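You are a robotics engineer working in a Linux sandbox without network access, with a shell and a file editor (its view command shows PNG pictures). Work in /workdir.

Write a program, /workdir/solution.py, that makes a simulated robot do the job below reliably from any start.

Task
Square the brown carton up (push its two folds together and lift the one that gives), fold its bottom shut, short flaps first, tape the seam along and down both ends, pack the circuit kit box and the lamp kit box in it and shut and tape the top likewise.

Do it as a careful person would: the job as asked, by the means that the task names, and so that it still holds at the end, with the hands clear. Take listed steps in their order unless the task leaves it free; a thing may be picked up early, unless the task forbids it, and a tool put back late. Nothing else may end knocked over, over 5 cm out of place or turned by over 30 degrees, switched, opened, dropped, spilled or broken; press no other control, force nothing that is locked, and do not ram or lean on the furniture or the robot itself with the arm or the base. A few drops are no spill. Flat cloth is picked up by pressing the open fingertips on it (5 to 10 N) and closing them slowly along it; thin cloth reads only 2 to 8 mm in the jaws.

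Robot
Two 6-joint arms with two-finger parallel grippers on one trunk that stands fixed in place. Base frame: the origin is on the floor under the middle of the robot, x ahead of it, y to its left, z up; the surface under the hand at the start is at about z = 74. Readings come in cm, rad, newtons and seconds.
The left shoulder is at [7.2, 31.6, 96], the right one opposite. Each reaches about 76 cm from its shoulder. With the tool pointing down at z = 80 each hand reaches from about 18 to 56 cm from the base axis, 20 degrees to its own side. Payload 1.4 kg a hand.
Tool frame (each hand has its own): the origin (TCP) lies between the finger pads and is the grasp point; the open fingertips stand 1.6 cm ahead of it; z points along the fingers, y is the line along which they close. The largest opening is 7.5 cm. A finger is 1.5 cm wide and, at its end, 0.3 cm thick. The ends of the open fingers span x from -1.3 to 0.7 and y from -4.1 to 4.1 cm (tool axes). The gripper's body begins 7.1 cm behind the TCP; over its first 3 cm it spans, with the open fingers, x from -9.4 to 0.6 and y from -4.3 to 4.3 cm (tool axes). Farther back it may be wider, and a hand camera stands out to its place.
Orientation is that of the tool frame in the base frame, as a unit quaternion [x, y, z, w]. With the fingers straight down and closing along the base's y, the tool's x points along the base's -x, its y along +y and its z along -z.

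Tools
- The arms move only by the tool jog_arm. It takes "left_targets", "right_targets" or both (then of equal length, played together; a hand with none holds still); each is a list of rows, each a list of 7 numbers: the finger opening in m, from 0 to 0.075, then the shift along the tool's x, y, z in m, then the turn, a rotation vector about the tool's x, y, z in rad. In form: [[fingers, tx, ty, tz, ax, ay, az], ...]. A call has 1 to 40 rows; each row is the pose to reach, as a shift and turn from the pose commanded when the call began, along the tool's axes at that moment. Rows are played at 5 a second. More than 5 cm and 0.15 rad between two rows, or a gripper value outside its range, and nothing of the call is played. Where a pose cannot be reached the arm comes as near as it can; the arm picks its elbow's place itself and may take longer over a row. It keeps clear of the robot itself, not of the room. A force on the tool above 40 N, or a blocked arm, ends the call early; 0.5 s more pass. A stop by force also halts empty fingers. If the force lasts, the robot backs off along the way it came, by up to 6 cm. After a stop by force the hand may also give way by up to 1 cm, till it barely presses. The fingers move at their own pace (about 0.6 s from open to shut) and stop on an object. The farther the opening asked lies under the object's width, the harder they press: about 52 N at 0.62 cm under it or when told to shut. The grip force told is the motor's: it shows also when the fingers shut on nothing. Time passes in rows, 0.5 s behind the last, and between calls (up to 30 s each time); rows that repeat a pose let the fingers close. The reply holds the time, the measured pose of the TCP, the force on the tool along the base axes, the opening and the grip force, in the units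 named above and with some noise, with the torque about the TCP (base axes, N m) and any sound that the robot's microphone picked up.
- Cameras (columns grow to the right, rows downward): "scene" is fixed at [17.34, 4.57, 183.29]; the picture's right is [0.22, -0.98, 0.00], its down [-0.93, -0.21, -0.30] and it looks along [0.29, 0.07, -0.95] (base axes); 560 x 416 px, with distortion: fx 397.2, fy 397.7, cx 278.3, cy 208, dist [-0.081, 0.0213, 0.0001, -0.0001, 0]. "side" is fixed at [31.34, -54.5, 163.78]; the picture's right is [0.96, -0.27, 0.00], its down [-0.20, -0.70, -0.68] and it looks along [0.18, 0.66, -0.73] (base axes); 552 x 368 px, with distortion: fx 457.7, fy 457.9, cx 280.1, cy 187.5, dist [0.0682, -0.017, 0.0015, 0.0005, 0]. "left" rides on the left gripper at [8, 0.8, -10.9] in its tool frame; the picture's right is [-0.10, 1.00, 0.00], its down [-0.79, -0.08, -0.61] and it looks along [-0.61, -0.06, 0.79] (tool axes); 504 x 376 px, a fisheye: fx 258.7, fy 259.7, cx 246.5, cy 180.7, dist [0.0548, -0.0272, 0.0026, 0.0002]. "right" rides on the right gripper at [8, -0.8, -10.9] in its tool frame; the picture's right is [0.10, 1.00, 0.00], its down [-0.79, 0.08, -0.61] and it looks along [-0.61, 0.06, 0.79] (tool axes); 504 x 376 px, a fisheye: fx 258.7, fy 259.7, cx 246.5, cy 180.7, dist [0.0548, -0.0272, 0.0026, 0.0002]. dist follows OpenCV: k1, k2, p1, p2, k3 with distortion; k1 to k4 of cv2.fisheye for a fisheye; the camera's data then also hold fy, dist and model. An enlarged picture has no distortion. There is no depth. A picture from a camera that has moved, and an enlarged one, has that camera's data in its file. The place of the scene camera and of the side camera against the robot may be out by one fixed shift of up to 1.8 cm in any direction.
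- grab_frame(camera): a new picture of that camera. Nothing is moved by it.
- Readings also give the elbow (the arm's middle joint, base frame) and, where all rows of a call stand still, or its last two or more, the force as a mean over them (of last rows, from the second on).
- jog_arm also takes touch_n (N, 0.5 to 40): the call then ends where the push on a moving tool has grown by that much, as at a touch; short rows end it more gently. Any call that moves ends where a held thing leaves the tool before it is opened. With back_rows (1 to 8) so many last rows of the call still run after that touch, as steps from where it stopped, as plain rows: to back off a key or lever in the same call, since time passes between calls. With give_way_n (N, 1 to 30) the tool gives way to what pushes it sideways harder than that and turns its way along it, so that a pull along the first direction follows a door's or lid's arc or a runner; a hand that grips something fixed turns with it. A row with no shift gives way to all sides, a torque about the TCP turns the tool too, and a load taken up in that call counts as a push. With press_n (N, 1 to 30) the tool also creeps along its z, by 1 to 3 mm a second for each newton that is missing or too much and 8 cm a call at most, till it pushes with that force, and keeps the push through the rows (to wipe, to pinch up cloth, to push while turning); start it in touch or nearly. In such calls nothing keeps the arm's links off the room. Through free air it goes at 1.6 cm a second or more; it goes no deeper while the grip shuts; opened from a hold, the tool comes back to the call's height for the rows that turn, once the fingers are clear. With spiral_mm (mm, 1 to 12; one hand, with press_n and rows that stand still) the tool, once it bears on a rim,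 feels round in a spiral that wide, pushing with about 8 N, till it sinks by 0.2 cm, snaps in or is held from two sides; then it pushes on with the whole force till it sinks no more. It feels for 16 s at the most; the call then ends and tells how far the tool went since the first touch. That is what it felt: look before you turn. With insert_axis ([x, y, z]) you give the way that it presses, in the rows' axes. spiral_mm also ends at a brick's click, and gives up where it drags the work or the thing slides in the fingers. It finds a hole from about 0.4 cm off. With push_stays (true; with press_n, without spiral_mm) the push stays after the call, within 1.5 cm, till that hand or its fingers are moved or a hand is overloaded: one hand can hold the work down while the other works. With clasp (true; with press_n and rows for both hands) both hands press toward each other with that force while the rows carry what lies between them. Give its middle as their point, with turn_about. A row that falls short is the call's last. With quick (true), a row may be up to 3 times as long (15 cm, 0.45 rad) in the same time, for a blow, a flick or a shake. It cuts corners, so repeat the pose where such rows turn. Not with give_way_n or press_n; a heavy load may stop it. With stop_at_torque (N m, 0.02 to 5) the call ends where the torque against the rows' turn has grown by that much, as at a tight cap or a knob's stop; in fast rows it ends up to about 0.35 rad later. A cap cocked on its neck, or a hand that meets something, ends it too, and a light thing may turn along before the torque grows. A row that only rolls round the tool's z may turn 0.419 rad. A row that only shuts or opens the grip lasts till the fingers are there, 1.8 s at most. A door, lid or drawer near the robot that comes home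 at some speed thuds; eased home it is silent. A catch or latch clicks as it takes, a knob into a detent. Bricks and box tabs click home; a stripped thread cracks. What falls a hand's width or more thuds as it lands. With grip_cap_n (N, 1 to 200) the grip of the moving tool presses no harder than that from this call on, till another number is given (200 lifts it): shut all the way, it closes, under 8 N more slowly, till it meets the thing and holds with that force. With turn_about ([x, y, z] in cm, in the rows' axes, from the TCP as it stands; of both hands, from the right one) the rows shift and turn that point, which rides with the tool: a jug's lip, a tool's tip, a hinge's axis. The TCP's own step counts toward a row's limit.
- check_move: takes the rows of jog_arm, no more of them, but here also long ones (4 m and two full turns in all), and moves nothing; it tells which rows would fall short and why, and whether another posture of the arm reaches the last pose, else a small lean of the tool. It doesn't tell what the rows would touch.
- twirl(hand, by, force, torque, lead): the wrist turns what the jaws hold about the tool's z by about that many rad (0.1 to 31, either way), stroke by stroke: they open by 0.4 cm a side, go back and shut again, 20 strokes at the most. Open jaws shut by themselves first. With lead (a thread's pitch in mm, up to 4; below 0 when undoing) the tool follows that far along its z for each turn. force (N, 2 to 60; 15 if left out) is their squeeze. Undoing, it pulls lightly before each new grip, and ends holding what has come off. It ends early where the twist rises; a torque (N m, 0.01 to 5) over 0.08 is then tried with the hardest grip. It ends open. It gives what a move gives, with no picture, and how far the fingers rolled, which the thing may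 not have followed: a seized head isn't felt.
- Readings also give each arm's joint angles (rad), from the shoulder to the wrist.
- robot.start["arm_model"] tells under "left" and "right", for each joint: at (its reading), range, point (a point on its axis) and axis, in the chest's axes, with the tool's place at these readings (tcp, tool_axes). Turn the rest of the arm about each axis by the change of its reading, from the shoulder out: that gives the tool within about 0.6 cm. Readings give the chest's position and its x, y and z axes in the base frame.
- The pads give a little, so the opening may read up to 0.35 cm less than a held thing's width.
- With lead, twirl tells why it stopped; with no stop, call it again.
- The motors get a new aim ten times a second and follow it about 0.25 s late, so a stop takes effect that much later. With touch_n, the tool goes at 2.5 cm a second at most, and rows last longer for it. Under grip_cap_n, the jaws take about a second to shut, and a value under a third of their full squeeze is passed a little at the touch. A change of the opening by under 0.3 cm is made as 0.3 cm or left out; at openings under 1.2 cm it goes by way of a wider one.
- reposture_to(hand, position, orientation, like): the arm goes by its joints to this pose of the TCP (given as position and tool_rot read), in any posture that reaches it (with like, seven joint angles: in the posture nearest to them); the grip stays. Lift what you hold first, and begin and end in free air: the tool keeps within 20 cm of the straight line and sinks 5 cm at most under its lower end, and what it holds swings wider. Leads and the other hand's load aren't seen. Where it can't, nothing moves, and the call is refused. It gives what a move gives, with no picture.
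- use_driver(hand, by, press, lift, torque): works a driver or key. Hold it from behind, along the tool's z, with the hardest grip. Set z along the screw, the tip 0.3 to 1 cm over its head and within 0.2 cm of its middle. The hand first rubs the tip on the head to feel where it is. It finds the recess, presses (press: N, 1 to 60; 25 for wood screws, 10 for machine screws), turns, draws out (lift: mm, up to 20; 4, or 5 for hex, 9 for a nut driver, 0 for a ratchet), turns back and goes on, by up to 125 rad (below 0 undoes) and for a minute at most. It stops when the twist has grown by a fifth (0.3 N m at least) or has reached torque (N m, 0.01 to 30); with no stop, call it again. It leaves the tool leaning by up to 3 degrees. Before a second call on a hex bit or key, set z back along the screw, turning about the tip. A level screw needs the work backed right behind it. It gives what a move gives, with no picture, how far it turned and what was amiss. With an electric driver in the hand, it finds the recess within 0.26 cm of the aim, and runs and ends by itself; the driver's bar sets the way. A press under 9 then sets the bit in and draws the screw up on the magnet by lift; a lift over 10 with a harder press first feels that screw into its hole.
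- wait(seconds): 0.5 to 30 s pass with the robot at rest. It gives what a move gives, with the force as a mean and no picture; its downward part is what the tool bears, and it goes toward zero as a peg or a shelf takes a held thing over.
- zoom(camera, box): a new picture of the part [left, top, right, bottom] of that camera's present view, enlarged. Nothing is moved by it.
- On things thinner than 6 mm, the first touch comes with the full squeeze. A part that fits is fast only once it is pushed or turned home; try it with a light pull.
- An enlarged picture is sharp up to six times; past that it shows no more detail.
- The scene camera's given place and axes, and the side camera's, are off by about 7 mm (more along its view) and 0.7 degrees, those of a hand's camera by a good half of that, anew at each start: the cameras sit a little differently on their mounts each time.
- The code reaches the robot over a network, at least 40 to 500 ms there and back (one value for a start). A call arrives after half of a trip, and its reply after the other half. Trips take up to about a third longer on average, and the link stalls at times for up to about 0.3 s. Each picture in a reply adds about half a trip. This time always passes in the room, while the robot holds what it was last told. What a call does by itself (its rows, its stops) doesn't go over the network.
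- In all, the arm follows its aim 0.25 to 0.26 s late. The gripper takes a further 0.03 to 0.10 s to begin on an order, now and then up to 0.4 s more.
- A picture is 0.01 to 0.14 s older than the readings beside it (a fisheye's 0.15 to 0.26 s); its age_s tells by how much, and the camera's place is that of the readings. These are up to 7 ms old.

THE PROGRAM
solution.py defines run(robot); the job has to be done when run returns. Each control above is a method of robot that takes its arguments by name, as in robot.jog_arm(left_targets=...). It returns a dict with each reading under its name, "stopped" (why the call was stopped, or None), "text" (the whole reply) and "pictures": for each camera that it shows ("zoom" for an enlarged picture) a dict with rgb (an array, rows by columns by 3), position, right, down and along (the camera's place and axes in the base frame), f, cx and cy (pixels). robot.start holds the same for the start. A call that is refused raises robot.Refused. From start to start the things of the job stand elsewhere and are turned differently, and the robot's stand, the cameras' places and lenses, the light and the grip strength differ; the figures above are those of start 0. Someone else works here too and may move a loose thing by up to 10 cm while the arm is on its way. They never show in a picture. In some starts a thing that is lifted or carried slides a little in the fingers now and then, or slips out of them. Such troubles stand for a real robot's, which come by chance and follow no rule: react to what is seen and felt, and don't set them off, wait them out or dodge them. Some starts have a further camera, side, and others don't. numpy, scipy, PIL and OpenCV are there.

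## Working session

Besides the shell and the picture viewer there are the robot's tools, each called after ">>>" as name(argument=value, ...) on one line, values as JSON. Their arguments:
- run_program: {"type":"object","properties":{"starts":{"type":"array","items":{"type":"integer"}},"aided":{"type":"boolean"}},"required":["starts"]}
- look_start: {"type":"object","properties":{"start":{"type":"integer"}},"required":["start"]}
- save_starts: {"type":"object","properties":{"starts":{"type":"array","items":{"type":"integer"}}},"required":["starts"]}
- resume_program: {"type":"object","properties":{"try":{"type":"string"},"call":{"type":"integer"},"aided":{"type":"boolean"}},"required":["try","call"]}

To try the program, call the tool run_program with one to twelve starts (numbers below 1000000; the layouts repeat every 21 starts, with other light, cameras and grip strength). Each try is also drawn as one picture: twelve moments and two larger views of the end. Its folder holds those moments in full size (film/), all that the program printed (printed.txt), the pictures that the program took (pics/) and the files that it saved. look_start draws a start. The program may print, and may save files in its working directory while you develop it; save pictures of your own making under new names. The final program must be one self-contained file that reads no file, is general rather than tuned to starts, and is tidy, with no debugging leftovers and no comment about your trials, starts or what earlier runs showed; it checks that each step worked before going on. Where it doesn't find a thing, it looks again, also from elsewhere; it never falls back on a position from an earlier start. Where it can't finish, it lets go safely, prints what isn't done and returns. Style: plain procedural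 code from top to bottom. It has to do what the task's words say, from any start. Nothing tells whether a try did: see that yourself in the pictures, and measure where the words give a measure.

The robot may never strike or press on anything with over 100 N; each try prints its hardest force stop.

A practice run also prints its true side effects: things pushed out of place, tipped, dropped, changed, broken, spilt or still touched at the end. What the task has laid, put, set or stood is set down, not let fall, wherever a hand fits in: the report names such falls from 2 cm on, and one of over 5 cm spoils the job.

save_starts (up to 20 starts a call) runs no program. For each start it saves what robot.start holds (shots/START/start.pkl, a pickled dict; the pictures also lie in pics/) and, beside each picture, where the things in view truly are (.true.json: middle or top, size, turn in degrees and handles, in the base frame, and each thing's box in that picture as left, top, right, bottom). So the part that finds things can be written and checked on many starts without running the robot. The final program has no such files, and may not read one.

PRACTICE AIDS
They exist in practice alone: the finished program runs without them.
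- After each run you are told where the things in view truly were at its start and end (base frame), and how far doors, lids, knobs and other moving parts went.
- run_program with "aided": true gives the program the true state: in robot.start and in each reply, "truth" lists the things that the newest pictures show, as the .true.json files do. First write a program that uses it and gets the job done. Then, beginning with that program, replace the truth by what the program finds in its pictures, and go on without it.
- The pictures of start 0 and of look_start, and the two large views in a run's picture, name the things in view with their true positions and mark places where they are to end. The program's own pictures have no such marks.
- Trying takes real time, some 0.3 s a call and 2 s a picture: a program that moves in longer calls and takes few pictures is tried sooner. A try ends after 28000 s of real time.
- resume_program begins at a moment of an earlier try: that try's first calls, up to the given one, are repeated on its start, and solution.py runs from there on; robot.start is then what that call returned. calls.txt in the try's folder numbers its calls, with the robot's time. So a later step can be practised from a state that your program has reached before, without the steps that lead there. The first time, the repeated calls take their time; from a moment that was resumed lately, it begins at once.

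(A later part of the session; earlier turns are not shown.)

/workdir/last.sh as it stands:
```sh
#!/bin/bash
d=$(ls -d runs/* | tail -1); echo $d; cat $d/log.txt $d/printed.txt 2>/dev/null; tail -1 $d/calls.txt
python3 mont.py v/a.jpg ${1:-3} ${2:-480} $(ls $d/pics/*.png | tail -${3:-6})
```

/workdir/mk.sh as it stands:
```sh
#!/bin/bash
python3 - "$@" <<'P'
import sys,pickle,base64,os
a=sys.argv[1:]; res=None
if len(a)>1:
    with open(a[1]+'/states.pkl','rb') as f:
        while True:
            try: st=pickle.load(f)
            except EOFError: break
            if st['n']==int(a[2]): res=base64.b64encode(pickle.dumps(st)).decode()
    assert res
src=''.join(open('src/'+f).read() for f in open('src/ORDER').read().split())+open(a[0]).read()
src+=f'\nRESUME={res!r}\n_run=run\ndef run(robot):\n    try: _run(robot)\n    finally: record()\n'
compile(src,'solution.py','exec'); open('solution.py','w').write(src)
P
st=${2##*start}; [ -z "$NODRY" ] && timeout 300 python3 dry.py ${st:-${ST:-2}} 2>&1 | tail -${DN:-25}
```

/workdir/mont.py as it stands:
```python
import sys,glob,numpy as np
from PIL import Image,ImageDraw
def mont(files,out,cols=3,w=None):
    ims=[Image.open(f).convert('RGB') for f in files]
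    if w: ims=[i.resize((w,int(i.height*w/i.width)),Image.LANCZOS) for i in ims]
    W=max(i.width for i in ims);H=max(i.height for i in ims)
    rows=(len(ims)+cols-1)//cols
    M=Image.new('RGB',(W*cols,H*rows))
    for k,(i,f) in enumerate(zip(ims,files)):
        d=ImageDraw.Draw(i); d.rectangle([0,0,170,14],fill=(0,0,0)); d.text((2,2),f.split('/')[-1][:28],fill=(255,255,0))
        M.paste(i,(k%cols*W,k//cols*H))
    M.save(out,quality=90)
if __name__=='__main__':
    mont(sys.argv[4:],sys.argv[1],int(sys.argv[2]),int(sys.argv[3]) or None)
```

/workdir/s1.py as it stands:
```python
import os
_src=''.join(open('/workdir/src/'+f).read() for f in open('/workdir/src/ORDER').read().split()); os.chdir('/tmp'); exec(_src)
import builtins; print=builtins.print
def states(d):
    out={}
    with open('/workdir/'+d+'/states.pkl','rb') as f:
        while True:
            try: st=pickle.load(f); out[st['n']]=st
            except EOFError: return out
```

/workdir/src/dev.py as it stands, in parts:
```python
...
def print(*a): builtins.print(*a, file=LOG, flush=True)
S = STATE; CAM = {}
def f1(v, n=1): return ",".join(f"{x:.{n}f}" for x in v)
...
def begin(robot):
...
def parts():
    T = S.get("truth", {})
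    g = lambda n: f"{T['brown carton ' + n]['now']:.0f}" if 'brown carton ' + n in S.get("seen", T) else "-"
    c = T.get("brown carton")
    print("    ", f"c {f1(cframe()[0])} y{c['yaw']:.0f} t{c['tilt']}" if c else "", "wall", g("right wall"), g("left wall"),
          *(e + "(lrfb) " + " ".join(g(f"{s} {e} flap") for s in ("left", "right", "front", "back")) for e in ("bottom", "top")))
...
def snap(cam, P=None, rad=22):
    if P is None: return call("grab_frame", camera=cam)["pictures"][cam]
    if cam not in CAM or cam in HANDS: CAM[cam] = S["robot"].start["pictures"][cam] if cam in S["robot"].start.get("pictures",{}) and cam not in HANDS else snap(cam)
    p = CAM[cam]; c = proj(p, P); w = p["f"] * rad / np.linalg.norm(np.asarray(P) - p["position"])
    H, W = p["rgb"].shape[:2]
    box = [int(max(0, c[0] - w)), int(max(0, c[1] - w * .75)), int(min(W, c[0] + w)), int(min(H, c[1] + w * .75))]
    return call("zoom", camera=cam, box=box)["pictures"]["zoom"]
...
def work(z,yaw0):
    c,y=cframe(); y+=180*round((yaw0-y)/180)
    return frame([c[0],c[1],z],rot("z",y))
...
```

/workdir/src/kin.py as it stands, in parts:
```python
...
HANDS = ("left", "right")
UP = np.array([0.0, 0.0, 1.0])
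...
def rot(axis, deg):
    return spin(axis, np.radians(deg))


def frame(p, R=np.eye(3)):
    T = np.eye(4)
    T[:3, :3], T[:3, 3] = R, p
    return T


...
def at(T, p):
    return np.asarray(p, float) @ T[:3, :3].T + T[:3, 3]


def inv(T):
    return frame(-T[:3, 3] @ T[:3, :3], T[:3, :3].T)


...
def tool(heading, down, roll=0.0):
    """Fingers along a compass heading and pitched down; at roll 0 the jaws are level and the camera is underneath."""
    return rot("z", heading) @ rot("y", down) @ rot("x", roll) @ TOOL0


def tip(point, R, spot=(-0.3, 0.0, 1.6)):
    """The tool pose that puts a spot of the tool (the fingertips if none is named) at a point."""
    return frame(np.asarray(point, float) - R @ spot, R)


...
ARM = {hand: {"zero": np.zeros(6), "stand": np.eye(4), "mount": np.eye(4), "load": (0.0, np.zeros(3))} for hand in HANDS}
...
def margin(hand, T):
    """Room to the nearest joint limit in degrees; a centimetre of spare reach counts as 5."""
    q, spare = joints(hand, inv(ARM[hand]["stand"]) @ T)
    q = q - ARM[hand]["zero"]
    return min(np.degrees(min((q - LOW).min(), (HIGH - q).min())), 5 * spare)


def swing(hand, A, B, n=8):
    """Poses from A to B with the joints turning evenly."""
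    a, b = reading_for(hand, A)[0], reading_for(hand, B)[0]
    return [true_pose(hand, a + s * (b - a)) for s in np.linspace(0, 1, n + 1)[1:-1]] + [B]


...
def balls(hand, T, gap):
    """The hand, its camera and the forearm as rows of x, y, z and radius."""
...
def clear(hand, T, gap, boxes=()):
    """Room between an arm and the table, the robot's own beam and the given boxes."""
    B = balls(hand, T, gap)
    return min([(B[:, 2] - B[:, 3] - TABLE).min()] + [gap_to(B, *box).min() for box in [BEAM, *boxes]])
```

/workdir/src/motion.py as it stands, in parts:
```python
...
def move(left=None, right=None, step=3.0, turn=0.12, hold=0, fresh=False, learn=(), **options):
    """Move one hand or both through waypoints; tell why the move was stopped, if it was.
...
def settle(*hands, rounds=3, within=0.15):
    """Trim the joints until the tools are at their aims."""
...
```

View /workdir/v/a.jpg

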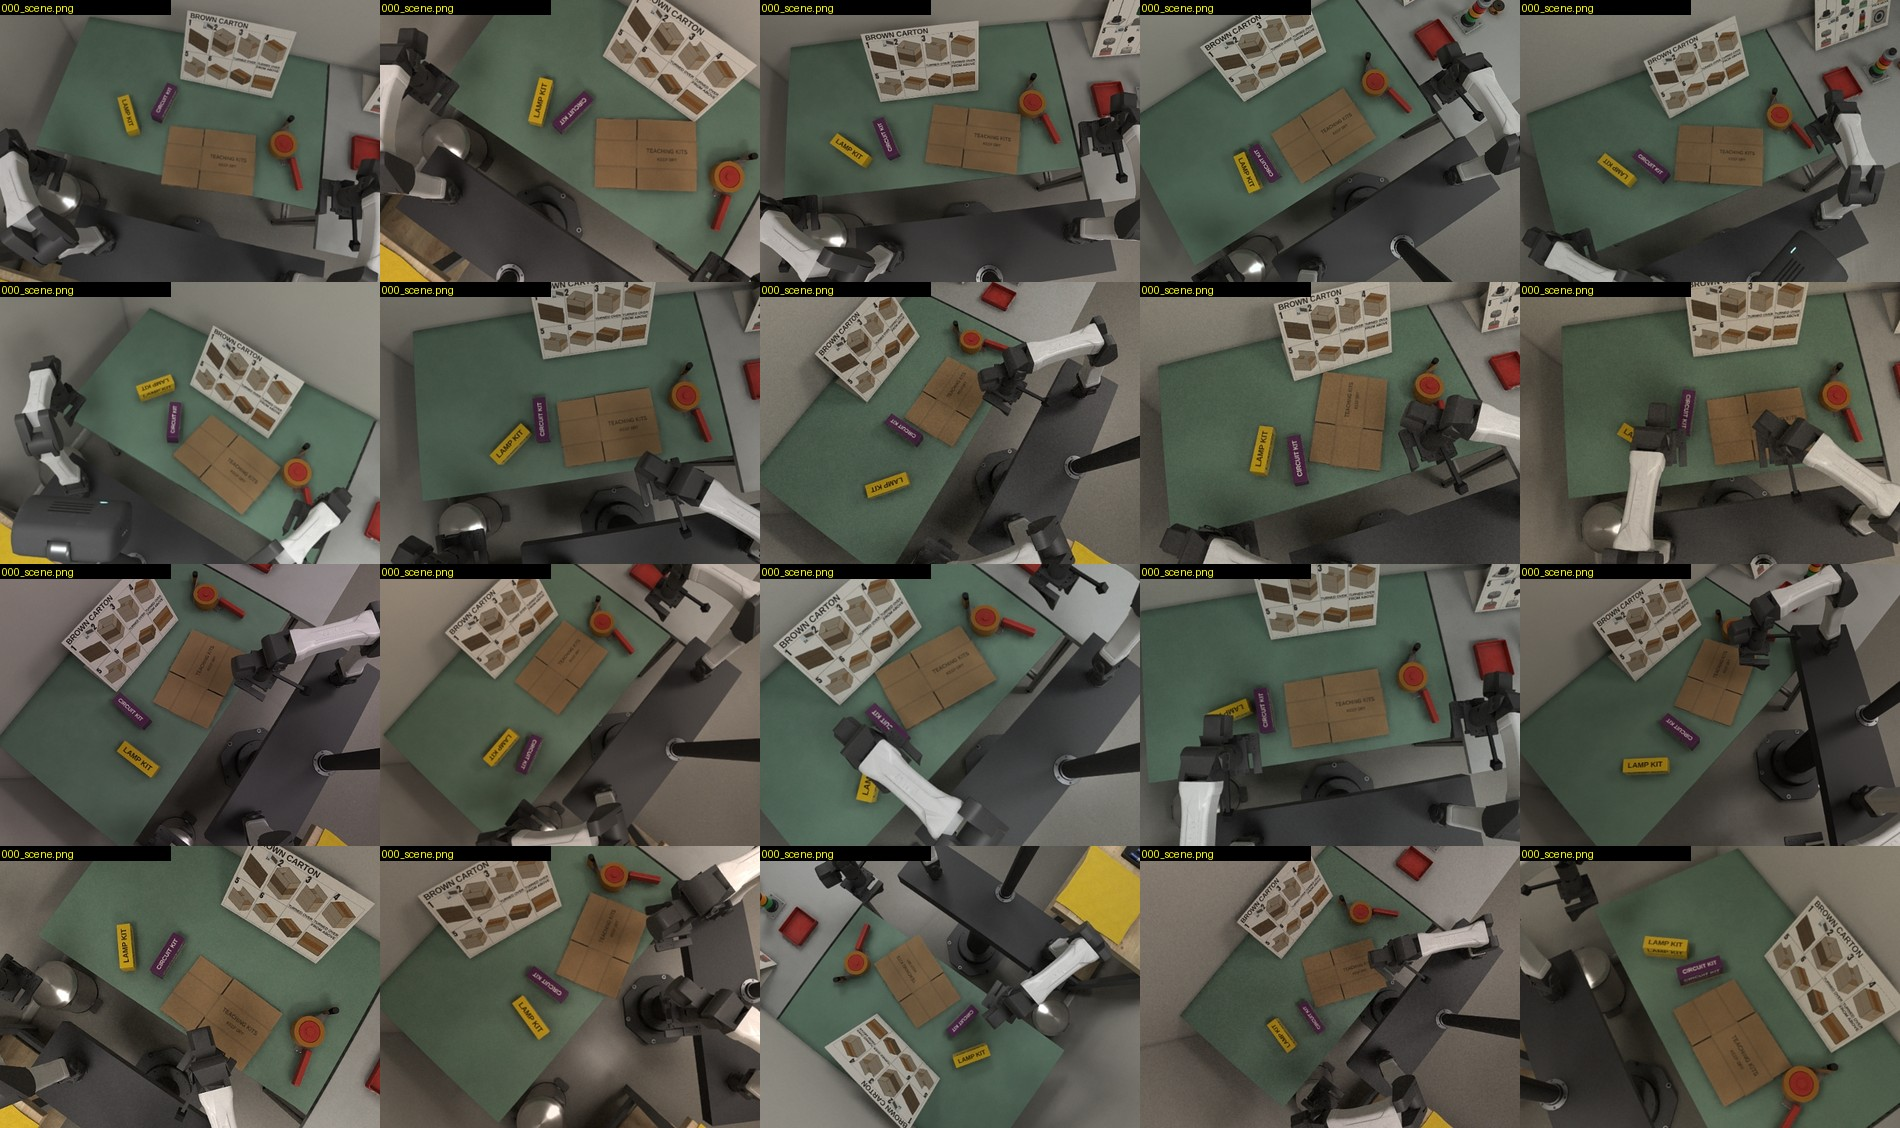

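```bash
cd /workdir && cat > /tmp/t.py <<'P'
exec(open('/workdir/s1.py').read())
def path(W):
    return [(-5,83.4),(-5,89),(-6,95),(0,91),(5,86),(7,82.5)]
for P2 in ((41.5,-12,185.5),(42,-4,191),(45,-8,190)):
  W=frame([P2[0],P2[1],0],rot("z",P2[2])); print(P2)
  for h,k in (("left",-1),("right",1)):
    out=[]
    for phi in range(-180,180,15):
        for tau in range(-40,41,10):
            R=rot("y",phi)@tool(-90*k,tau)
            Ts=[W@tip([s,k*7.7,z],R) for s,z in path(W)]
            m=min(margin(h,T) for T in Ts)
            if m<8: continue
            low=min((balls(h,T,0)[:,2]-balls(h,T,0)[:,3])[np.abs(at(inv(W),balls(h,T,0)[:,:3])[:,1])>11].min() for T in Ts)-74
            side=(np.abs(at(inv(W),balls(h,Ts[0],0)[:,:3])[:,1])-balls(h,Ts[0],0)[:,3])[[7,17,-7]].min()-7.7
            out.append((round(m),phi,tau,round(low,1),round(side,1),round(min(clear(h,T,0) for T in Ts),1)))
    print(h,[tuple(map(float,o)) for o in sorted(out,key=lambda o:-min(o[0],o[3]*3))[:8]])
P
python3 /tmp/t.py
```

```text
(41.5, -12, 185.5)
left [(42.0, 15.0, 40.0, 8.5, 0.6, 8.2), (34.0, 30.0, 40.0, 8.5, 0.6, 7.1), (29.0, 45.0, 40.0, 8.5, 0.6, 3.2), (37.0, 0.0, 40.0, 8.3, 0.6, 8.3), (29.0, 30.0, 30.0, 6.2, 2.6, 5.0), (18.0, 45.0, 30.0, 6.5, 2.6, 1.4), (35.0, 15.0, 30.0, 5.8, 2.6, 5.8), (17.0, -15.0, 40.0, 8.1, 0.6, 8.1)]
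right [(25.0, -165.0, -40.0, 6.8, 2.5, 6.8), (32.0, -150.0, -40.0, 6.2, 2.5, 6.2), (26.0, -135.0, -40.0, 5.5, 2.5, 5.5), (20.0, -120.0, -40.0, 4.9, 2.5, 4.0), (17.0, -165.0, -30.0, 4.8, 5.1, 4.8), (23.0, -150.0, -30.0, 4.3, 5.1, 4.3), (12.0, 15.0, 40.0, 8.5, 0.6, 8.2), (18.0, -135.0, -30.0, 3.9, 5.1, 3.9)]
(42, -4, 191)
left [(29.0, 15.0, 40.0, 8.5, 0.6, 8.2), (38.0, 0.0, 40.0, 8.3, 0.6, 8.3), (35.0, -15.0, 40.0, 8.1, 0.6, 8.1), (21.0, 30.0, 40.0, 8.5, 0.6, 6.5), (23.0, 15.0, 30.0, 5.8, 2.6, 5.8), (30.0, 0.0, 30.0, 5.6, 2.6, 5.6), (18.0, -45.0, 30.0, 5.4, 2.6, 5.4), (25.0, -30.0, 30.0, 5.4, 2.6, 5.4)]
right [(26.0, 15.0, 40.0, 8.5, 0.6, 8.2), (26.0, 30.0, 40.0, 8.5, 0.6, 8.1), (30.0, -165.0, -40.0, 6.8, 2.5, 6.8), (33.0, -150.0, -40.0, 6.2, 2.5, 6.2), (17.0, 15.0, 30.0, 5.8, 2.6, 5.8), (17.0, 45.0, 30.0, 6.5, 2.6, 6.5), (30.0, -135.0, -40.0, 5.5, 2.5, 5.5), (16.0, 30.0, 30.0, 6.2, 2.6, 6.2)]
(45, -8, 190)
left [(41.0, 15.0, 40.0, 8.5, 0.6, 8.2), (33.0, 30.0, 40.0, 8.5, 0.6, 8.1), (27.0, 45.0, 40.0, 8.5, 0.6, 3.8), (37.0, 0.0, 40.0, 8.3, 0.6, 8.3), (28.0, 30.0, 30.0, 6.2, 2.6, 6.0), (18.0, 45.0, 30.0, 6.5, 2.6, 2.2), (34.0, 15.0, 30.0, 5.8, 2.6, 5.8), (17.0, -15.0, 40.0, 8.1, 0.6, 8.1)]
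right [(19.0, -165.0, -40.0, 6.8, 2.5, 6.8), (32.0, -150.0, -40.0, 6.2, 2.5, 6.2), (27.0, -135.0, -40.0, 5.5, 2.5, 5.5), (16.0, 15.0, 40.0, 8.5, 0.6, 8.2), (15.0, 30.0, 40.0, 8.5, 0.6, 8.1), (15.0, 45.0, 40.0, 8.5, 0.6, 8.0), (23.0, -120.0, -40.0, 4.9, 2.5, 4.9), (14.0, 60.0, 40.0, 8.0, 0.6, 4.1)]
```

```bash
cd /workdir && mkdir -p old/b && mv e2[6-9].py e3*.py old/b/ && cat > e40.py <<'P'
def clasp(W, s, z, out=0.0, force=0.0):
    return {"left": (W @ tip([s, -(7.7 + out), z - W[2, 3]], rot("y",15)@tool(90, 33),(-.8,0,1.6)), 0, force * W[:3, 1]),
            "right": (W @ tip([s, 7.7 + out, z - W[2, 3]], rot("y",-150)@tool(-90,-35),(.5,0,1.6)), 0, -force * W[:3, 1])}
def both(ways):
    return {hand: [way[hand] for way in ways] for hand in HANDS}
def tell(tag,W):
    T=S['truth']; a,b=T['brown carton'],T['brown carton back wall']; L,R=ARM['left'],ARM['right']
    print(S['n'],tag,'tips',[f1(at(inv(W)@x['pose'],[-.3,0,1.6])+[0,0,W[2,3]]) for x in (L,R)],'walls',a['centre'],b['centre'],'ax',b['axis'],'z',a['foot_top_z'],'F',f1(L['force'],0),f1(R['force'],0))
def run(robot):
    begin(robot); snap('scene'); W=work(91.9,189); F=12; print(W[:3,3]); parts()
    a=clasp(W,-5,83.4,3); move(**{h:[(T,0) for T in swing(h,ARM[h]['aim'],frame(8*UP)@a[h][0],6)]+[a[h]] for h in HANDS},fresh=True)
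    move(**both([clasp(W,-5,83.4,1)]),hold=1,fresh=True); settle(*HANDS,rounds=1,within=.3)
    move(**both([clasp(W,-5,83.4,0),clasp(W,-5,83.4,0,F)]),step=.6,hold=2); tell('clasped',W)
    for i,(s,z) in enumerate(((-4,86),(-3,90),(-3,93),(-4,95.5),(-4,95.5),(-2,93),(2,89),(5,85.5),(7,83))):
        move(**both([clasp(W,s,z,0,F)]),step=.6,hold=1); 
        if i%2==0 or i==3: snap('side',at(W,[0,0,-6]),26)
        tell('up',W)
    move(**both([clasp(W,7,82.4,0,F),clasp(W,7,82.4,0,0),clasp(W,7,82.4,3)]),step=.6); snap('scene',at(W,[0,0,-6]),26); tell('end',W); parts()
P
./mk.sh e40.py runs/052_start2 186
```

```text
dry ok, calls to 207
```

>>> resume_program(try="runs/052_start2", call=186, aided=true)

```text
start 2: the program ran to its end; ended at 403 s after 22 calls; force stops 0; side effects: carton back bottom is still touched; carton front bottom is still touched; carton back is still touched; picture: runs/064_start2/film.png
truly, at the start (base frame, cm): brown carton middle [48.0, 4.7, 74.2], turned -104.0 degrees; circuit kit box middle [49.1, 32.3, 77.2], turned 18.0 degrees; brown carton inside top [43.6, 5.8, 81.8], turned -104.0 degrees; lamp kit box middle [45.8, 46.6, 77.2], turned -130.0 degrees; red tape gun middle [54.0, -29.7, 76.9], turned 16.0 degrees; brown carton right bottom flap middle [35.2, -11.1, 74.4], turned to -0.0 degrees (shut 90.0, open 0.0); brown carton right wall middle [43.4, -13.2, 74.4], turned to 2.0 degrees (shut 90.0, open 0.0); brown carton back bottom flap middle [35.7, -7.6, 75.1], turned to 0.0 degrees (shut 90.0, open 0.0); brown carton back wall middle [44.3, -9.8, 75.1], turned to 178.0 degrees (shut 90.0, open 0.0); brown carton back top flap middle [52.9, -12.0, 75.1], turned to 0.0 degrees (shut 90.0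, open 0.0); scrap tray middle [56.5, -63.0, 75.5], turned -90.0 degrees
truly, at the end (base frame, cm): brown carton middle [42.2, -2.3, 86.6], turned -177.0 degrees; circuit kit box middle [49.1, 32.3, 77.2], turned 18.0 degrees; brown carton inside top [42.6, -10.0, 91.1], turned -177.0 degrees; lamp kit box middle [45.8, 46.6, 77.2], turned -130.0 degrees; brown carton front bottom flap middle [42.4, -6.1, 91.7], turned to 90.2 degrees (shut 90.0, open 0.0); brown carton back bottom flap middle [42.5, -13.9, 91.7], turned to 89.8 degrees (shut 90.0, open 0.0); brown carton right bottom flap middle [35.1, -10.5, 91.3], turned to 89.9 degrees (shut 90.0, open 0.0); brown carton back wall middle [42.7, -17.7, 86.6], turned to 91.5 degrees (shut 90.0, open 0.0); brown carton right wall middle [31.3, -10.7, 86.6], turned to 88.5 degrees (shut 90.0, open 0.0); brown carton left bottom flap middle [49.8, -9.5, 91.3], turned to 89.9 degrees (shut 90.0, open 0.0); brown carton back top flap middle [42.7, -17.5, 77.8], turned to 2.7 degrees (shut 90.0, open 0.0); brown carton front top flap middle [42.2, -2.2, 77.8], turned to -1.3 degrees (shut 90.0, open 0.0); brown carton left wall middle [53.6, -9.4, 86.6], turned to 88.5 degrees (shut 90.0, open 0.0); brown carton right top flap middle [31.3, -10.6, 78.1], turned to 0.0 degrees (shut 90.0, open 0.0); brown carton left top flap middle [53.6, -9.4, 78.2], turned to 0.0 degrees (shut 90.0, open 0.0); red tape gun middle [53.9, -28.2, 76.9], turned 10.0 degrees
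truly, parts that move: brown carton right bottom flap turns from 90 (shut) to 0 (open) degrees: -0 at the start, -0 to 90 on the way, 89.9 at the end; brown carton right wall turns from 90 (shut) to 0 (open) degrees: 2 at the start, 2 to 88.5 on the way, 88.5 at the end; brown carton back bottom flap turns from 90 (shut) to 0 (open) degrees: 0 at the start, 0 to 89.9 on the way, 89.8 at the end; brown carton back wall turns from 90 (shut) to 0 (open) degrees: 178 at the start, 91.5 to 178 on the way, 91.5 at the end; brown carton back top flap turns from 90 (shut) to 0 (open) degrees: 0 at the start, 0 to 2.8 on the way, 2.7 at the end; brown carton front bottom flap turns from 90 (shut) to 0 (open) degrees: 90.3 at the start, 90.2 to 90.3 on the way, 90.2 at the end; brown carton left bottom flap turns from 90 (shut) to 0 (open) degrees: 90 at the start, 89.9 to 90 on the way, 89.9 at the end; brown carton left wall turns from 90 (shut) to 0 (open) degrees: 88.5 at the start, 88.5 to 88.5 on the way, 88.5 at the end
```

```bash
cd /workdir && ./last.sh 4 400 7 2>&1 | grep -v '^ *File\|^    [a-zW~]\|^ *$\|^!!'
```

```text
runs/064_start2
[43.75 -9.15 91.9 ]
     c 43.8,-9.2,86.6 y-169 t90 wall 88 88 bottom(lrfb) 90 90 90 90 top(lrfb) 0 0 -0 1
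191 clasped tips ['-5.2,-7.8,83.1', '-5.3,7.9,82.5'] walls [42.5, -1.3, 86.6] [44.9, -16.5, 86.6] ax [0.0, 0.0, 1.0] z [81.6, 91.7] F -4,12,2 6,-14,-2
193 up tips ['-4.5,-8.0,85.5', '-4.6,7.7,85.0'] walls [42.5, -1.1, 86.6] [44.7, -16.3, 86.6] ax [0.0, 0.0, 1.0] z [81.6, 91.7] F 3,10,-4 7,-12,-3
194 up tips ['-3.4,-8.0,89.5', '-3.5,7.8,89.1'] walls [42.6, -1.1, 86.6] [44.7, -16.3, 86.7] ax [0.0, 0.0, 1.0] z [81.6, 91.7] F -3,11,-4 7,-11,-3
196 up tips ['-3.1,-6.4,94.2', '-3.1,6.9,92.4'] walls [42.5, -1.0, 86.6] [44.6, -16.2, 86.6] ax [0.0, 0.0, 1.0] z [81.6, 91.7] F 0,0,-3 2,0,-3
198 up tips ['-4.2,-6.1,97.0', '-3.8,6.7,94.9'] walls [42.5, -1.0, 86.6] [44.6, -16.2, 86.6] ax [0.0, 0.0, 1.0] z [81.6, 91.7] F 0,-1,-4 -0,-1,-3
200 up tips ['-4.2,-6.2,97.0', '-3.8,6.7,95.0'] walls [42.5, -1.0, 86.6] [44.6, -16.2, 86.6] ax [0.0, 0.0, 1.0] z [81.6, 91.7] F -1,-1,-3 1,-0,-3
201 up tips ['-2.0,-6.1,94.6', '-1.9,6.8,92.6'] walls [42.5, -1.0, 86.6] [44.6, -16.2, 86.6] ax [0.0, 0.0, 1.0] z [81.6, 91.7] F 6,-3,0 6,-2,-0
203 up tips ['1.0,-5.3,92.6', '1.4,6.6,91.8'] walls [42.5, -1.0, 86.6] [44.5, -16.2, 86.6] ax [0.0, 0.0, 1.0] z [81.6, 91.7] F 2,0,5 6,1,8
204 up tips ['2.2,-4.3,92.2', '3.7,6.8,91.5'] walls [42.3, -1.8, 86.6] [43.5, -17.1, 86.6] ax [0.0, 0.0, 1.0] z [81.6, 91.7] F 1,5,11 10,-2,20
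206 up tips ['3.1,-3.6,91.9', '5.3,7.0,91.1'] walls [42.1, -2.2, 86.6] [42.6, -17.6, 86.6] ax [0.0, 0.0, 1.0] z [81.6, 91.7] F 3,5,14 13,-1,28
[207] STOP stopped in row 4 (right hand): the arm was blocked (hand on something outside); the commanded pose is now the measured one
208 end tips ['2.8,-3.3,92.7', '5.2,7.3,92.0'] walls [42.2, -2.3, 86.6] [42.7, -17.7, 86.6] ax [0.0, 0.0, 1.0] z [81.6, 91.7] F 1,-0,-1 -3,1,6
     c 42.5,-10.0,86.6 y-177 t90 wall 88 88 bottom(lrfb) 90 90 90 90 top(lrfb) 0 0 -1 3
208 402.6 s zoom
```

View /workdir/v/a.jpg

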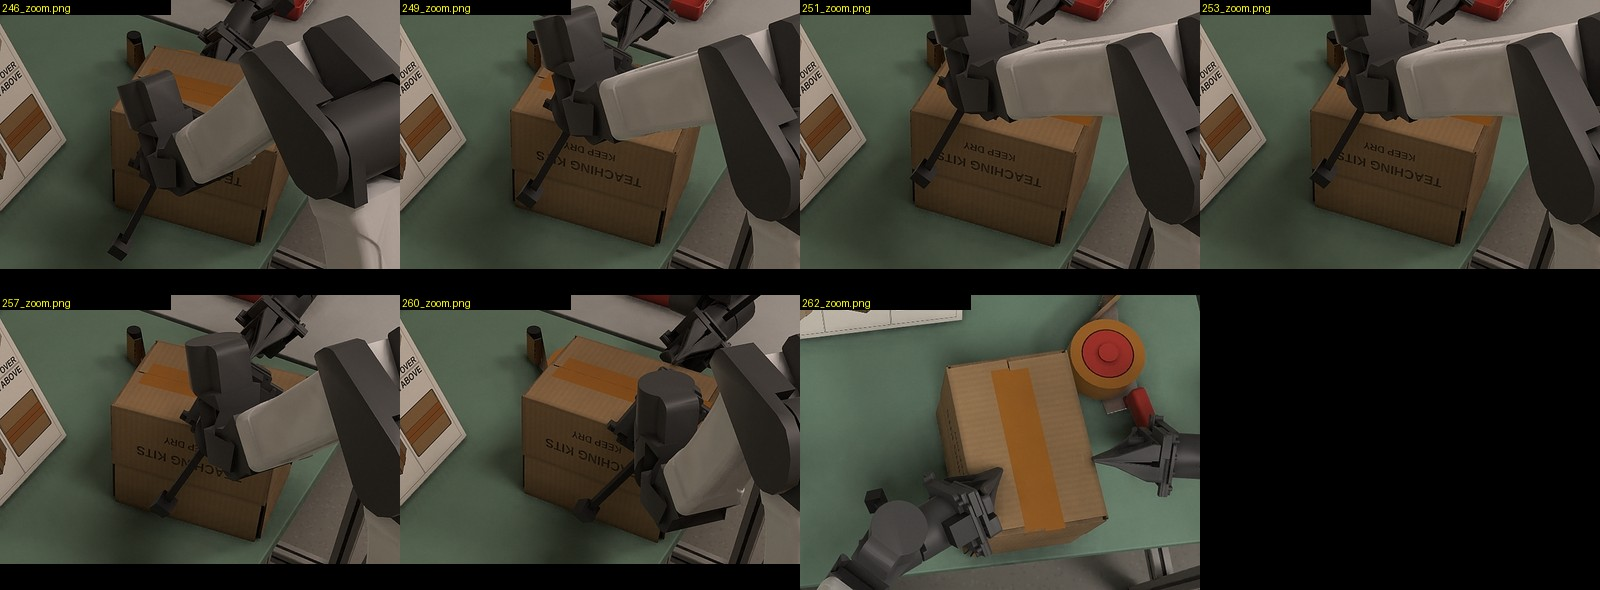

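```bash
cd /workdir && for r in 058 059 060 061 062 063; do echo "== $r"; grep -v '^!!' runs/${r}_start2/log.txt | cut -c1-170; done; diff <(sed -n '/^def clasp/,$p' runs/060_start2/solution.py | grep -v RESUME=) /dev/null | cut -c1-220 | head -30
```

```text
== 058
[189] ready L 42.2,0.9,86.0 e0.2,-0.1,0.1/0 F-6,2,2 g6.0 R 44.9,-19.2,86.2 e0.0,-0.0,0.0/0 F4,-0,-1 g0.0 
      [42.4, -1.6, 86.6] -169.0 90 [81.6, 91.7] [45.1, -16.7, 86.6]
[190] clasped L 42.2,-0.0,85.9 e-0.1,-0.0,-0.0/0 F-8,11,2 g6.0 R 44.9,-18.3,86.2 e0.2,-0.1,0.0/1 F3,-11,-2 g0.0 
      [42.3, -1.6, 86.6] -168.0 90 [81.6, 91.7] [45.1, -16.7, 86.6]
[191] up L 43.9,3.2,91.6 e0.1,0.0,-0.1/1 F-10,7,-1 g6.0 R 45.8,-15.2,92.2 e0.1,-0.1,0.2/1 F1,-10,1 g0.0 
      [43.0, 1.4, 90.8] -170.0 89 [79.1, 102.5] [46.0, -13.7, 91.5]
[192] turned L 43.3,3.2,91.6 e-0.0,0.1,-0.2/2 F-1,8,2 g6.0 R 45.8,-15.1,92.0 e0.1,-0.0,-0.0/0 F-2,-7,-1 g0.0 
      [42.1, 1.5, 85.7] -2.0 91 [74.3, 97.0] [44.9, -13.6, 85.8]
[194] low L 43.1,3.0,86.3 e-0.2,-0.1,-0.2/0 F-1,9,4 g6.0 R 45.5,-15.2,86.8 e-0.1,-0.2,0.1/1 F2,-7,3 g0.0 
      [42.3, 1.4, 85.4] -85.0 91 [74.4, 96.4] [45.2, -13.7, 85.4]
[195] down L 43.4,2.9,86.2 e0.2,-0.2,1.0/2 F-9,14,8 g6.0 R 46.3,-15.2,85.9 e0.6,-0.2,0.5/2 F1,-12,6 g0.0 
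      [42.7, 1.2, 85.4] -79.0 91 [74.4, 96.3] [45.8, -13.8, 85.3]
[196] free L 43.4,6.3,85.7 e0.6,0.3,0.2/2 F2,-2,-4 g6.0 R 46.3,-18.3,85.7 e0.2,-0.3,-0.1/1 F-5,2,1 g0.0 
      [42.8, 1.3, 85.4] -79.0 91 [74.4, 96.4] [45.8, -13.8, 85.3]
[199] ready L 43.7,4.4,85.5 e0.0,0.2,0.0/0 F-3,2,1 g6.0 R 46.0,-16.0,85.7 e0.2,-0.0,0.0/0 F1,0,-2 g0.0 
      [42.8, 1.3, 85.4] -79.0 91 [74.4, 96.4] [45.8, -13.8, 85.3]
[200] clasped L 43.7,3.3,85.7 e-0.1,0.1,0.3/1 F-3,12,2 g6.0 R 45.6,-15.0,85.6 e-0.1,-0.0,-0.1/0 F7,-12,-3 g0.0 
      [42.8, 1.5, 85.4] -84.0 91 [74.4, 96.4] [44.8, -13.7, 85.4]
[201] up L 43.6,3.3,88.5 e-0.2,0.0,-0.3/1 F-3,8,-4 g6.0 R 46.0,-15.0,89.0 e0.4,0.1,-0.0/2 F2,-9,-4 g0.0 
      [42.6, 1.4, 88.0] 99.0 89 [77.1, 99.0] [45.2, -13.7, 88.7]
[202] turned L 43.2,3.2,88.8 e-0.1,0.0,0.0/2 F-0,10,3 g6.0 R 45.6,-15.1,89.0 e-0.0,-0.1,-0.1/0 F-0,-8,-1 g0.0 
      [42.9, 1.6, 85.4] -122.0 91 [74.4, 96.5] [45.8, -13.5, 85.5]
[204] low L 43.2,3.2,81.5 e-0.1,0.0,-0.1/1 F-5,11,5 g6.0 R 45.5,-15.1,82.1 e-0.2,-0.1,0.3/1 F1,-8,4 g0.0 
      [42.3, 1.4, 85.4] -80.0 91 [74.4, 96.4] [45.2, -13.7, 85.3]
[205] down L 43.4,3.2,80.4 e0.1,0.1,0.1/1 F-6,11,5 g6.0 R 45.8,-15.0,80.8 e0.2,0.0,0.3/1 F-2,-10,5 g0.0 
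      [42.3, 1.3, 85.4] -80.0 91 [74.4, 96.4] [45.3, -13.7, 85.3]
[206] free L 43.1,6.2,80.6 e0.3,0.1,0.0/1 F2,-2,-4 g6.0 R 46.3,-18.2,80.7 e0.2,-0.2,-0.1/1 F-4,2,-0 g0.0 
      [42.4, 1.3, 85.4] -79.0 91 [74.4, 96.4] [45.3, -13.8, 85.3]
     c 43.8,-6.2,85.3 y-79 t91 wall 88 88 bottom(lrfb) 90 90 90 90 top(lrfb) 1 0 -0 1
== 059
[189] ready L 42.3,0.9,86.0 e0.2,-0.1,0.1/0 F-6,1,2 g6.0 R 44.8,-19.2,86.1 e-0.1,-0.0,-0.1/0 F5,-0,-1 g0.0 
      [42.4, -1.6, 86.6] -169.0 90 [81.6, 91.7] [45.1, -16.7, 86.6]
[190] clasped L 42.1,-0.2,86.0 e-0.1,-0.2,0.1/1 F-9,19,2 g6.0 R 44.8,-18.1,86.3 e0.1,0.1,0.2/1 F3,-18,-3 g0.0 
      [42.4, -1.6, 86.6] -168.0 90 [81.6, 91.7] [45.1, -16.8, 86.7]
[191] up L 43.7,3.0,91.9 e-0.1,-0.2,0.1/1 F-12,16,-0 g6.0 R 45.3,-15.0,91.9 e-0.4,0.0,-0.2/1 F5,-19,-1 g0.0 
      [43.0, 1.3, 90.4] -168.0 91 [78.5, 102.4] [45.2, -13.9, 90.5]
[192] waited L 43.6,3.0,91.9 e-0.2,-0.2,0.1/0 F-13,16,0 g6.0 R 45.4,-15.0,92.0 e-0.2,0.1,-0.1/1 F5,-19,-1 g0.0 
      [42.9, 1.4, 90.4] -169.0 90 [78.4, 102.3] [45.4, -13.8, 90.6]
[193] turned L 43.4,3.3,91.0 e0.1,0.2,-0.8/3 F0,17,1 g6.0 R 45.6,-14.5,92.4 e-0.0,0.6,0.3/2 F-0,-15,0 g0.0 
      [44.3, 1.5, 85.3] 88.0 85 [74.3, 96.4] [45.8, -13.7, 87.1]
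[194] low L 43.4,3.2,86.8 e0.1,0.1,0.3/1 F-1,19,3 g6.0 R 46.0,-14.5,87.5 e0.4,0.6,0.8/3 F2,-20,4 g0.0 
      [43.4, 1.9, 85.4] -79.0 91 [74.4, 96.4] [46.4, -13.1, 85.3]
[195] down L 43.7,3.0,86.6 e0.4,-0.2,1.4/4 F-9,26,11 g6.0 R 46.7,-14.5,86.5 e1.0,0.5,1.0/3 F3,-24,13 g0.0 
      [43.7, 1.7, 85.3] -77.0 91 [74.4, 96.3] [47.2, -13.3, 85.3]
[196] free L 43.3,6.3,85.8 e0.5,0.2,0.3/2 F2,-3,-4 g6.0 R 46.0,-18.3,85.0 e-0.2,-0.3,-0.8/4 F-5,1,0 g0.0 
      [43.7, 1.8, 85.4] -78.0 91 [74.4, 96.4] [47.0, -13.3, 85.3]
[198] ready L 43.6,4.2,85.6 e-0.0,0.0,0.1/0 F-1,1,1 g6.0 R 45.9,-16.1,85.6 e0.1,-0.1,-0.1/1 F5,-1,-2 g0.0 
      [43.7, 1.8, 85.4] -78.0 91 [74.4, 96.4] [47.0, -13.3, 85.3]
[199] clasped L 43.1,3.0,85.7 e-0.7,-0.2,0.2/3 F-2,22,0 g6.0 R 45.7,-14.7,85.8 e0.0,0.3,0.1/1 F2,-22,0 g0.0 
      [44.5, 1.8, 85.4] -80.0 91 [74.4, 96.4] [47.2, -13.4, 85.5]
[200] up L 42.9,2.9,88.3 e-0.9,-0.3,-0.5/3 F-8,17,-6 g6.0 R 46.5,-14.6,89.5 e0.9,0.5,0.5/3 F6,-18,-2 g0.0 
      [42.9, 1.3, 86.1] 24.0 85 [74.3, 98.0] [47.4, -13.3, 87.8]
[201] waited L 42.9,2.9,88.4 e-1.0,-0.3,-0.4/3 F-6,17,-6 g6.0 R 46.5,-14.5,89.5 e0.9,0.5,0.5/3 F8,-19,-2 g0.0 
      [42.8, 1.3, 86.2] 24.0 85 [74.3, 98.0] [47.4, -13.2, 87.9]
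[202] turned L 42.9,2.3,89.2 e-0.3,-0.8,0.4/4 F-5,23,7 g6.0 R 45.6,-15.3,88.3 e-0.1,-0.2,-0.7/3 F6,-21,-3 g0.0 
      [45.3, 1.1, 85.3] 7.0 89 [74.0, 96.7] [47.3, -14.1, 85.8]
[203] low L 46.6,2.5,88.3 e3.4,-0.7,6.7/19 F-2,21,12 g5.9 R 46.7,-15.9,82.2 e1.0,-0.8,0.3/3 F4,-21,5 g0.0 
      [49.9, 1.0, 82.9] 8.0 90 [74.1, 91.7] [52.3, -14.2, 82.9]
[204] down L 47.1,2.4,86.7 e3.8,-0.7,6.4/19 F7,25,26 g5.8 R 45.8,-16.1,80.5 e0.1,-1.1,-0.0/0 F2,-20,5 g0.0 
      [50.8, 0.6, 82.2] 4.0 90 [74.1, 90.3] [52.3, -14.7, 82.2]
[205] free L 40.6,5.3,76.9 e-2.2,-0.7,-3.7/11 F2,-2,-2 g6.0 R 44.8,-18.3,81.1 e-1.4,-0.3,0.3/6 F-2,1,-1 g0.0 
      [48.5, 1.9, 79.2] 7.0 90 [74.2, 84.3] [50.7, -13.3, 79.3]
     c 49.6,-5.7,79.2 y7 t90 wall 88 88 bottom(lrfb) 90 90 90 90 top(lrfb) 1 -0 1 1
== 060
[189] ready L 40.2,0.5,83.6 e-0.0,0.0,0.0/1 F-2,3,3 g0.0 R 44.1,-19.5,83.7 e0.0,-0.0,0.1/1 F5,-1,-2 g0.0 
      43.8,-9.2,86.6 -169.0 90 [81.6, 91.7] [0, 180]
[190] clasped L 40.4,-0.6,83.7 e0.0,-0.1,0.1/0 F-4,15,-1 g0.0 R 44.0,-18.4,83.8 e0.1,0.0,0.2/1 F6,-14,-2 g0.0 
      43.8,-9.1,86.6 -169.0 90 [81.6, 91.7] [0, 180]
[191] up L 40.3,-0.6,85.1 e-0.1,-0.1,-0.3/1 F-4,12,-6 g0.0 R 43.9,-18.3,85.4 e0.1,0.1,0.0/1 F3,-11,-4 g0.0 
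      43.9,-9.0,87.7 -169.0 90 [81.5, 93.8] [-6, 174]
[192] up L 40.3,-0.6,87.0 e-0.1,-0.1,-0.4/1 F-6,13,-5 g0.0 R 44.3,-18.2,87.6 e0.4,0.2,0.1/2 F5,-13,-3 g0.0 
      43.0,-9.2,86.8 -168.0 89 [81.6, 91.7] [0, 180]
[193] up L 41.7,-0.2,88.7 e0.3,0.1,-0.2/2 F-4,11,-6 g0.0 R 44.8,-18.0,88.9 e-0.0,0.2,0.0/1 F3,-11,-3 g0.0 
      43.5,-9.0,87.5 -172.0 90 [81.6, 93.5] [-5, 175]
[194] up L 44.0,0.3,90.0 e0.7,0.3,0.3/3 F-7,14,-1 g0.0 R 46.7,-17.6,90.1 e-0.1,0.3,0.4/1 F-5,-11,-0 g0.0 
      45.5,-8.5,88.8 -173.0 91 [81.5, 96.2] [-13, 167]
[195] up L 46.1,0.8,90.9 e0.8,0.3,0.2/3 F-8,15,0 g0.0 R 48.4,-17.1,91.2 e-0.4,0.4,0.4/0 F-5,-11,-0 g0.0 
      47.2,-8.2,89.7 -175.0 90 [81.0, 98.3] [-22, 159]
[196] up L 46.1,0.8,90.9 e0.8,0.3,0.2/3 F-8,14,-0 g0.0 R 48.4,-17.1,91.1 e-0.4,0.4,0.4/0 F-4,-12,1 g0.0 
      47.2,-8.2,89.7 -175.0 90 [81.0, 98.3] [-21, 159]
[197] up L 46.1,0.8,90.9 e0.8,0.3,0.2/3 F-7,14,-0 g0.0 R 48.4,-17.1,91.1 e-0.4,0.4,0.4/0 F-3,-12,1 g0.0 
      47.3,-8.2,89.7 -175.0 90 [81.0, 98.3] [-22, 159]
[199] low L 43.7,0.3,87.5 e0.4,0.3,0.1/1 F-0,13,4 g0.0 R 46.7,-17.5,87.9 e-0.1,0.3,0.5/0 F2,-12,3 g0.0 
      45.6,-8.5,86.8 -172.0 89 [81.6, 91.7] [0, 180]
[200] low L 44.0,0.1,86.0 e0.7,-0.0,0.6/2 F-2,15,5 g0.0 R 46.9,-17.7,85.8 e0.0,0.1,0.4/1 F2,-13,2 g0.0 
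      45.6,-8.8,86.6 -172.0 90 [81.6, 91.7] [0, 180]
[201] low L 44.1,0.0,84.6 e0.8,-0.0,0.7/2 F0,14,6 g0.0 R 46.8,-17.8,84.2 e0.0,0.1,0.3/1 F1,-12,2 g0.0 
      45.6,-8.8,86.6 -172.0 90 [81.6, 91.7] [0, 180]
[202] low L 44.1,0.0,83.7 e0.8,-0.0,0.7/2 F-0,14,6 g0.0 R 46.8,-17.8,83.4 e0.0,0.1,0.4/1 F0,-14,3 g0.0 
      45.6,-8.8,86.6 -172.0 90 [81.6, 91.7] [0, 180]
[203] free L 43.0,3.0,83.1 e0.2,-0.0,-0.3/1 F3,-2,-3 g0.0 R 47.7,-21.1,83.7 e0.3,-0.3,0.3/2 F-6,3,1 g0.0 
      45.6,-8.8,86.6 -172.0 90 [81.6, 91.7] [0, 180]
     c 45.6,-8.8,86.6 y-172 t90 wall 88 88 bottom(lrfb) 90 90 90 90 top(lrfb) 0 0 0 1
== 061
14 {'hd': 115, 'p': 25}
192 clasped tips 88.2,88.5 walls 86.6 86.7 span 10.1 F -7,17,0 2,-13,-3
193 up tips 89.3,90.0 walls 86.6 86.9 span 10.1 F -2,12,-4 3,-12,-4
194 up tips 90.9,91.5 walls 86.6 86.9 span 10.1 F -4,12,-6 4,-11,-3
195 up tips 92.2,92.9 walls 87.2 88.2 span 10.3 F -5,11,-6 3,-11,-3
196 down tips 91.6,90.2 walls 86.6 86.6 span 10.1 F -3,15,8 3,-15,2
197 f9 tips 90.4,90.0 walls 86.6 86.6 span 10.1 F -1,8,0 -1,-7,0
198 f6 tips 90.1,89.9 walls 86.6 86.6 span 10.1 F 1,4,0 -3,-2,-1
199 f3 tips 90.0,89.9 walls 86.6 86.6 span 10.1 F 1,2,0 -4,-1,-0
14 {'hd': 115, 'p': 25}
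203 clasped tips 88.3,88.5 walls 86.6 86.6 span 10.1 F -3,14,1 3,-14,-2
204 up tips 89.3,89.9 walls 86.6 87.0 span 10.1 F -3,13,-5 4,-13,-4
205 up tips 90.8,91.4 walls 86.6 87.0 span 10.1 F -3,13,-5 3,-11,-3
206 up tips 92.1,92.9 walls 87.1 88.2 span 10.4 F -3,12,-5 2,-10,-3
207 down tips 91.5,91.2 walls 86.6 86.6 span 10.1 F -3,17,10 -1,-18,12
208 f9 tips 91.3,91.1 walls 86.6 86.6 span 10.1 F -4,15,6 2,-16,10
209 f6 tips 90.0,90.3 walls 86.6 86.6 span 10.1 F -1,7,1 -2,-6,0
210 f3 tips 89.7,90.2 walls 86.6 86.6 span 10.1 F 1,3,2 -2,-3,-1
14 {'hd': 100, 'p': 8}
== 062
14 {}
193 clasped tips 87.3,88.0 walls 86.6 87.0 span 10.1 F -5,16,1 3,-15,-1
194 up tips 88.4,89.4 walls 86.6 87.4 span 10.1 F -5,14,-6 4,-13,-2
195 up tips 89.8,91.0 walls 86.6 87.4 span 10.1 F -5,14,-6 4,-14,-2
196 down tips 88.4,90.0 walls 86.6 87.6 span 10.1 F -1,12,4 3,-12,3
197 f9 tips 88.4,89.8 walls 86.6 87.6 span 10.1 F -1,8,2 -0,-8,1
198 f6 tips 88.4,89.7 walls 86.6 87.6 span 10.1 F 2,6,-1 -1,-6,0
199 f3 tips 88.4,89.7 walls 86.6 87.5 span 10.1 F 0,3,1 -4,-4,-0
14 {'g': 2.5}
204 clasped tips 87.3,87.9 walls 86.6 86.8 span 10.1 F -8,19,-0 2,-15,-2
205 up tips 88.5,89.2 walls 86.6 86.9 span 10.1 F -4,16,-5 3,-17,-2
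206 up tips 90.0,90.8 walls 86.6 86.9 span 10.1 F -4,16,-5 4,-15,-3
207 down tips 88.7,89.7 walls 86.6 87.1 span 10.1 F -2,14,3 2,-13,2
208 f9 tips 88.5,89.6 walls 86.6 87.1 span 10.1 F -1,12,3 -2,-10,-1
209 f6 tips 88.6,89.6 walls 86.6 87.1 span 10.1 F -2,7,3 0,-7,1
210 f3 tips 88.6,89.4 walls 86.6 87.0 span 10.1 F -1,4,3 7,-8,-1
24 {}
215 clasped tips 87.4,88.0 walls 86.6 87.1 span 10.1 F -8,24,-2 10,-24,-1
216 up tips 88.5,89.5 walls 86.6 87.6 span 10.1 F -9,22,-7 7,-21,-1
217 up tips 90.0,90.9 walls 86.6 87.6 span 10.1 F -8,22,-7 8,-20,-2
218 down tips 88.0,90.2 walls 86.5 88.7 span 10.1 F -4,20,1 6,-18,5
219 f9 tips 88.2,89.8 walls 86.6 88.2 span 10.0 F -1,9,1 0,-8,0
220 f6 tips 88.4,89.8 walls 86.6 88.1 span 10.0 F -4,10,-3 -2,-5,1
221 f3 tips 88.5,89.6 walls 86.6 87.6 span 10.1 F -1,5,-0 -2,-5,-0
== 063
12 {'pl': 0, 'tl': 25, 'g': 6}
193 clasped tips 87.5,87.4 walls 86.6 86.8 span 10.1 F -8,14,1 -2,-12,-1 y -7.6,7.8
194 up tips 88.0,88.3 walls 86.6 87.6 span 10.1 F -3,11,-6 3,-11,-4 y -7.7,7.7
195 up tips 89.0,89.3 walls 87.3 88.5 span 11.5 F -5,10,-5 3,-10,-4 y -7.7,7.7
196 up tips 90.0,90.3 walls 88.1 89.4 span 13.4 F -4,10,-5 4,-10,-4 y -7.7,7.7
12 {'pl': -45, 'tl': 25, 'g': 0}
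202 clasped tips 87.4,87.6 walls 86.6 86.6 span 10.1 F -7,13,1 3,-12,-2 y -7.7,7.8
203 up tips 87.9,88.6 walls 86.6 87.7 span 10.1 F -2,11,-3 3,-11,-2 y -7.7,7.8
204 up tips 88.9,89.5 walls 87.0 88.5 span 11.0 F -4,10,-5 3,-11,-3 y -7.8,7.6
205 up tips 89.9,90.6 walls 87.9 89.6 span 13.0 F -3,11,-6 4,-11,-3 y -7.8,7.6
12 {'pl': -75, 'tl': 5, 'g': 0}
211 clasped tips 87.6,87.5 walls 86.6 86.8 span 10.1 F -0,12,2 -1,-12,-1 y -7.6,7.8
212 up tips 88.0,88.3 walls 87.0 87.4 span 10.5 F 1,10,-5 4,-10,-3 y -7.5,7.8
213 up tips 89.0,89.3 walls 87.9 88.5 span 10.4 F 1,10,-6 3,-12,-4 y -7.6,7.8
214 up tips 89.9,90.4 walls 88.8 89.5 span 10.5 F 1,10,-6 4,-12,-3 y -7.6,7.8
12 {'pl': -105, 'tl': -12, 'g': 0}
220 clasped tips 87.3,87.4 walls 86.7 86.8 span 10.1 F -2,12,2 3,-12,-3 y -7.7,7.8
221 up tips 88.6,88.4 walls 88.0 87.8 span 10.5 F -0,10,-4 4,-12,-4 y -7.6,7.8
222 up tips 90.0,89.3 walls 89.3 88.7 span 10.9 F 0,10,-4 3,-11,-4 y -7.6,7.9
223 up tips 91.6,90.2 walls 91.0 89.6 span 11.0 F -1,10,-5 4,-12,-5 y -7.5,7.9
1,26d0
< def clasp(W, s, z, out=0.0, force=0.0):
<     """Waypoints for both hands with shut fingertips on the long walls."""
<     return {hand: (W @ tip([s, k * (7.7 + out), z - W[2, 3]], tool(-115 * k, 25)), 0.0, -k * force * W[:3, 1]) for hand, k in zip(HANDS, (-1, 1))}
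< def both(ways):
<     return {hand: [way[hand] for way in ways] for hand in HANDS}
< def tell(tag):
<     T=S['truth']; c=T['brown carton']; m=cframe()[0]; v=[np.array(T['brown carton '+n]['centre'])-m for n in ('left wall','right wall') if 'brown carton '+n in S['seen']]
<     show(tag); print('     ',f1(m),c['yaw'],c['tilt'],c['foot_top_z'],[round(np.degrees(np.arctan2(d[2],d[0]))) for d in v])
< def run(robot):
<     begin(robot); W=work(91.9,189); F=14; z0=83.2
<     a=clasp(W,1,90,7)
<     move(**{h:[(T,0) for T in swing(h,ARM[h]['aim'],frame(UP*4)@a[h][0])] for h in HANDS},fresh=True)
<     move(**both([clasp(W,1,z0,3),clasp(W,1,z0,1)]),hold=1,fresh=True); settle(*HANDS,rounds=2,within=.3); tell('ready')
<     move(**both([clasp(W,1,z0,0),clasp(W,1,z0,0,F)]),step=.6,hold=2); tell('clasped')
<     for s,z in ((1,85),(1,87),(0,88.5),(-2,89.3),(-4,90.3),(-4,90.3),(-4,90.3)):
<         move(**both([clasp(W,s,z,0,F)]),step=.5,hold=1); tell('up')
<     snap('scene',[45,-6,86],24)
<     for z in (87,85,83.5,82.6):
<         move(**both([clasp(W,-2,z,0,F)]),step=.5,hold=1); tell('low')
<     move(**both([clasp(W,-2,82.6,0,0),clasp(W,-2,83,3)]),step=.6,hold=1); tell('free')
<     move(**both([clasp(W,0,88,7),clasp(W,0,96,9)]),fresh=True); snap('scene',[45,-6,86],24); parts()
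< 
< _run=run
< def run(robot):
<     try: _run(robot)
<     finally: record()
```

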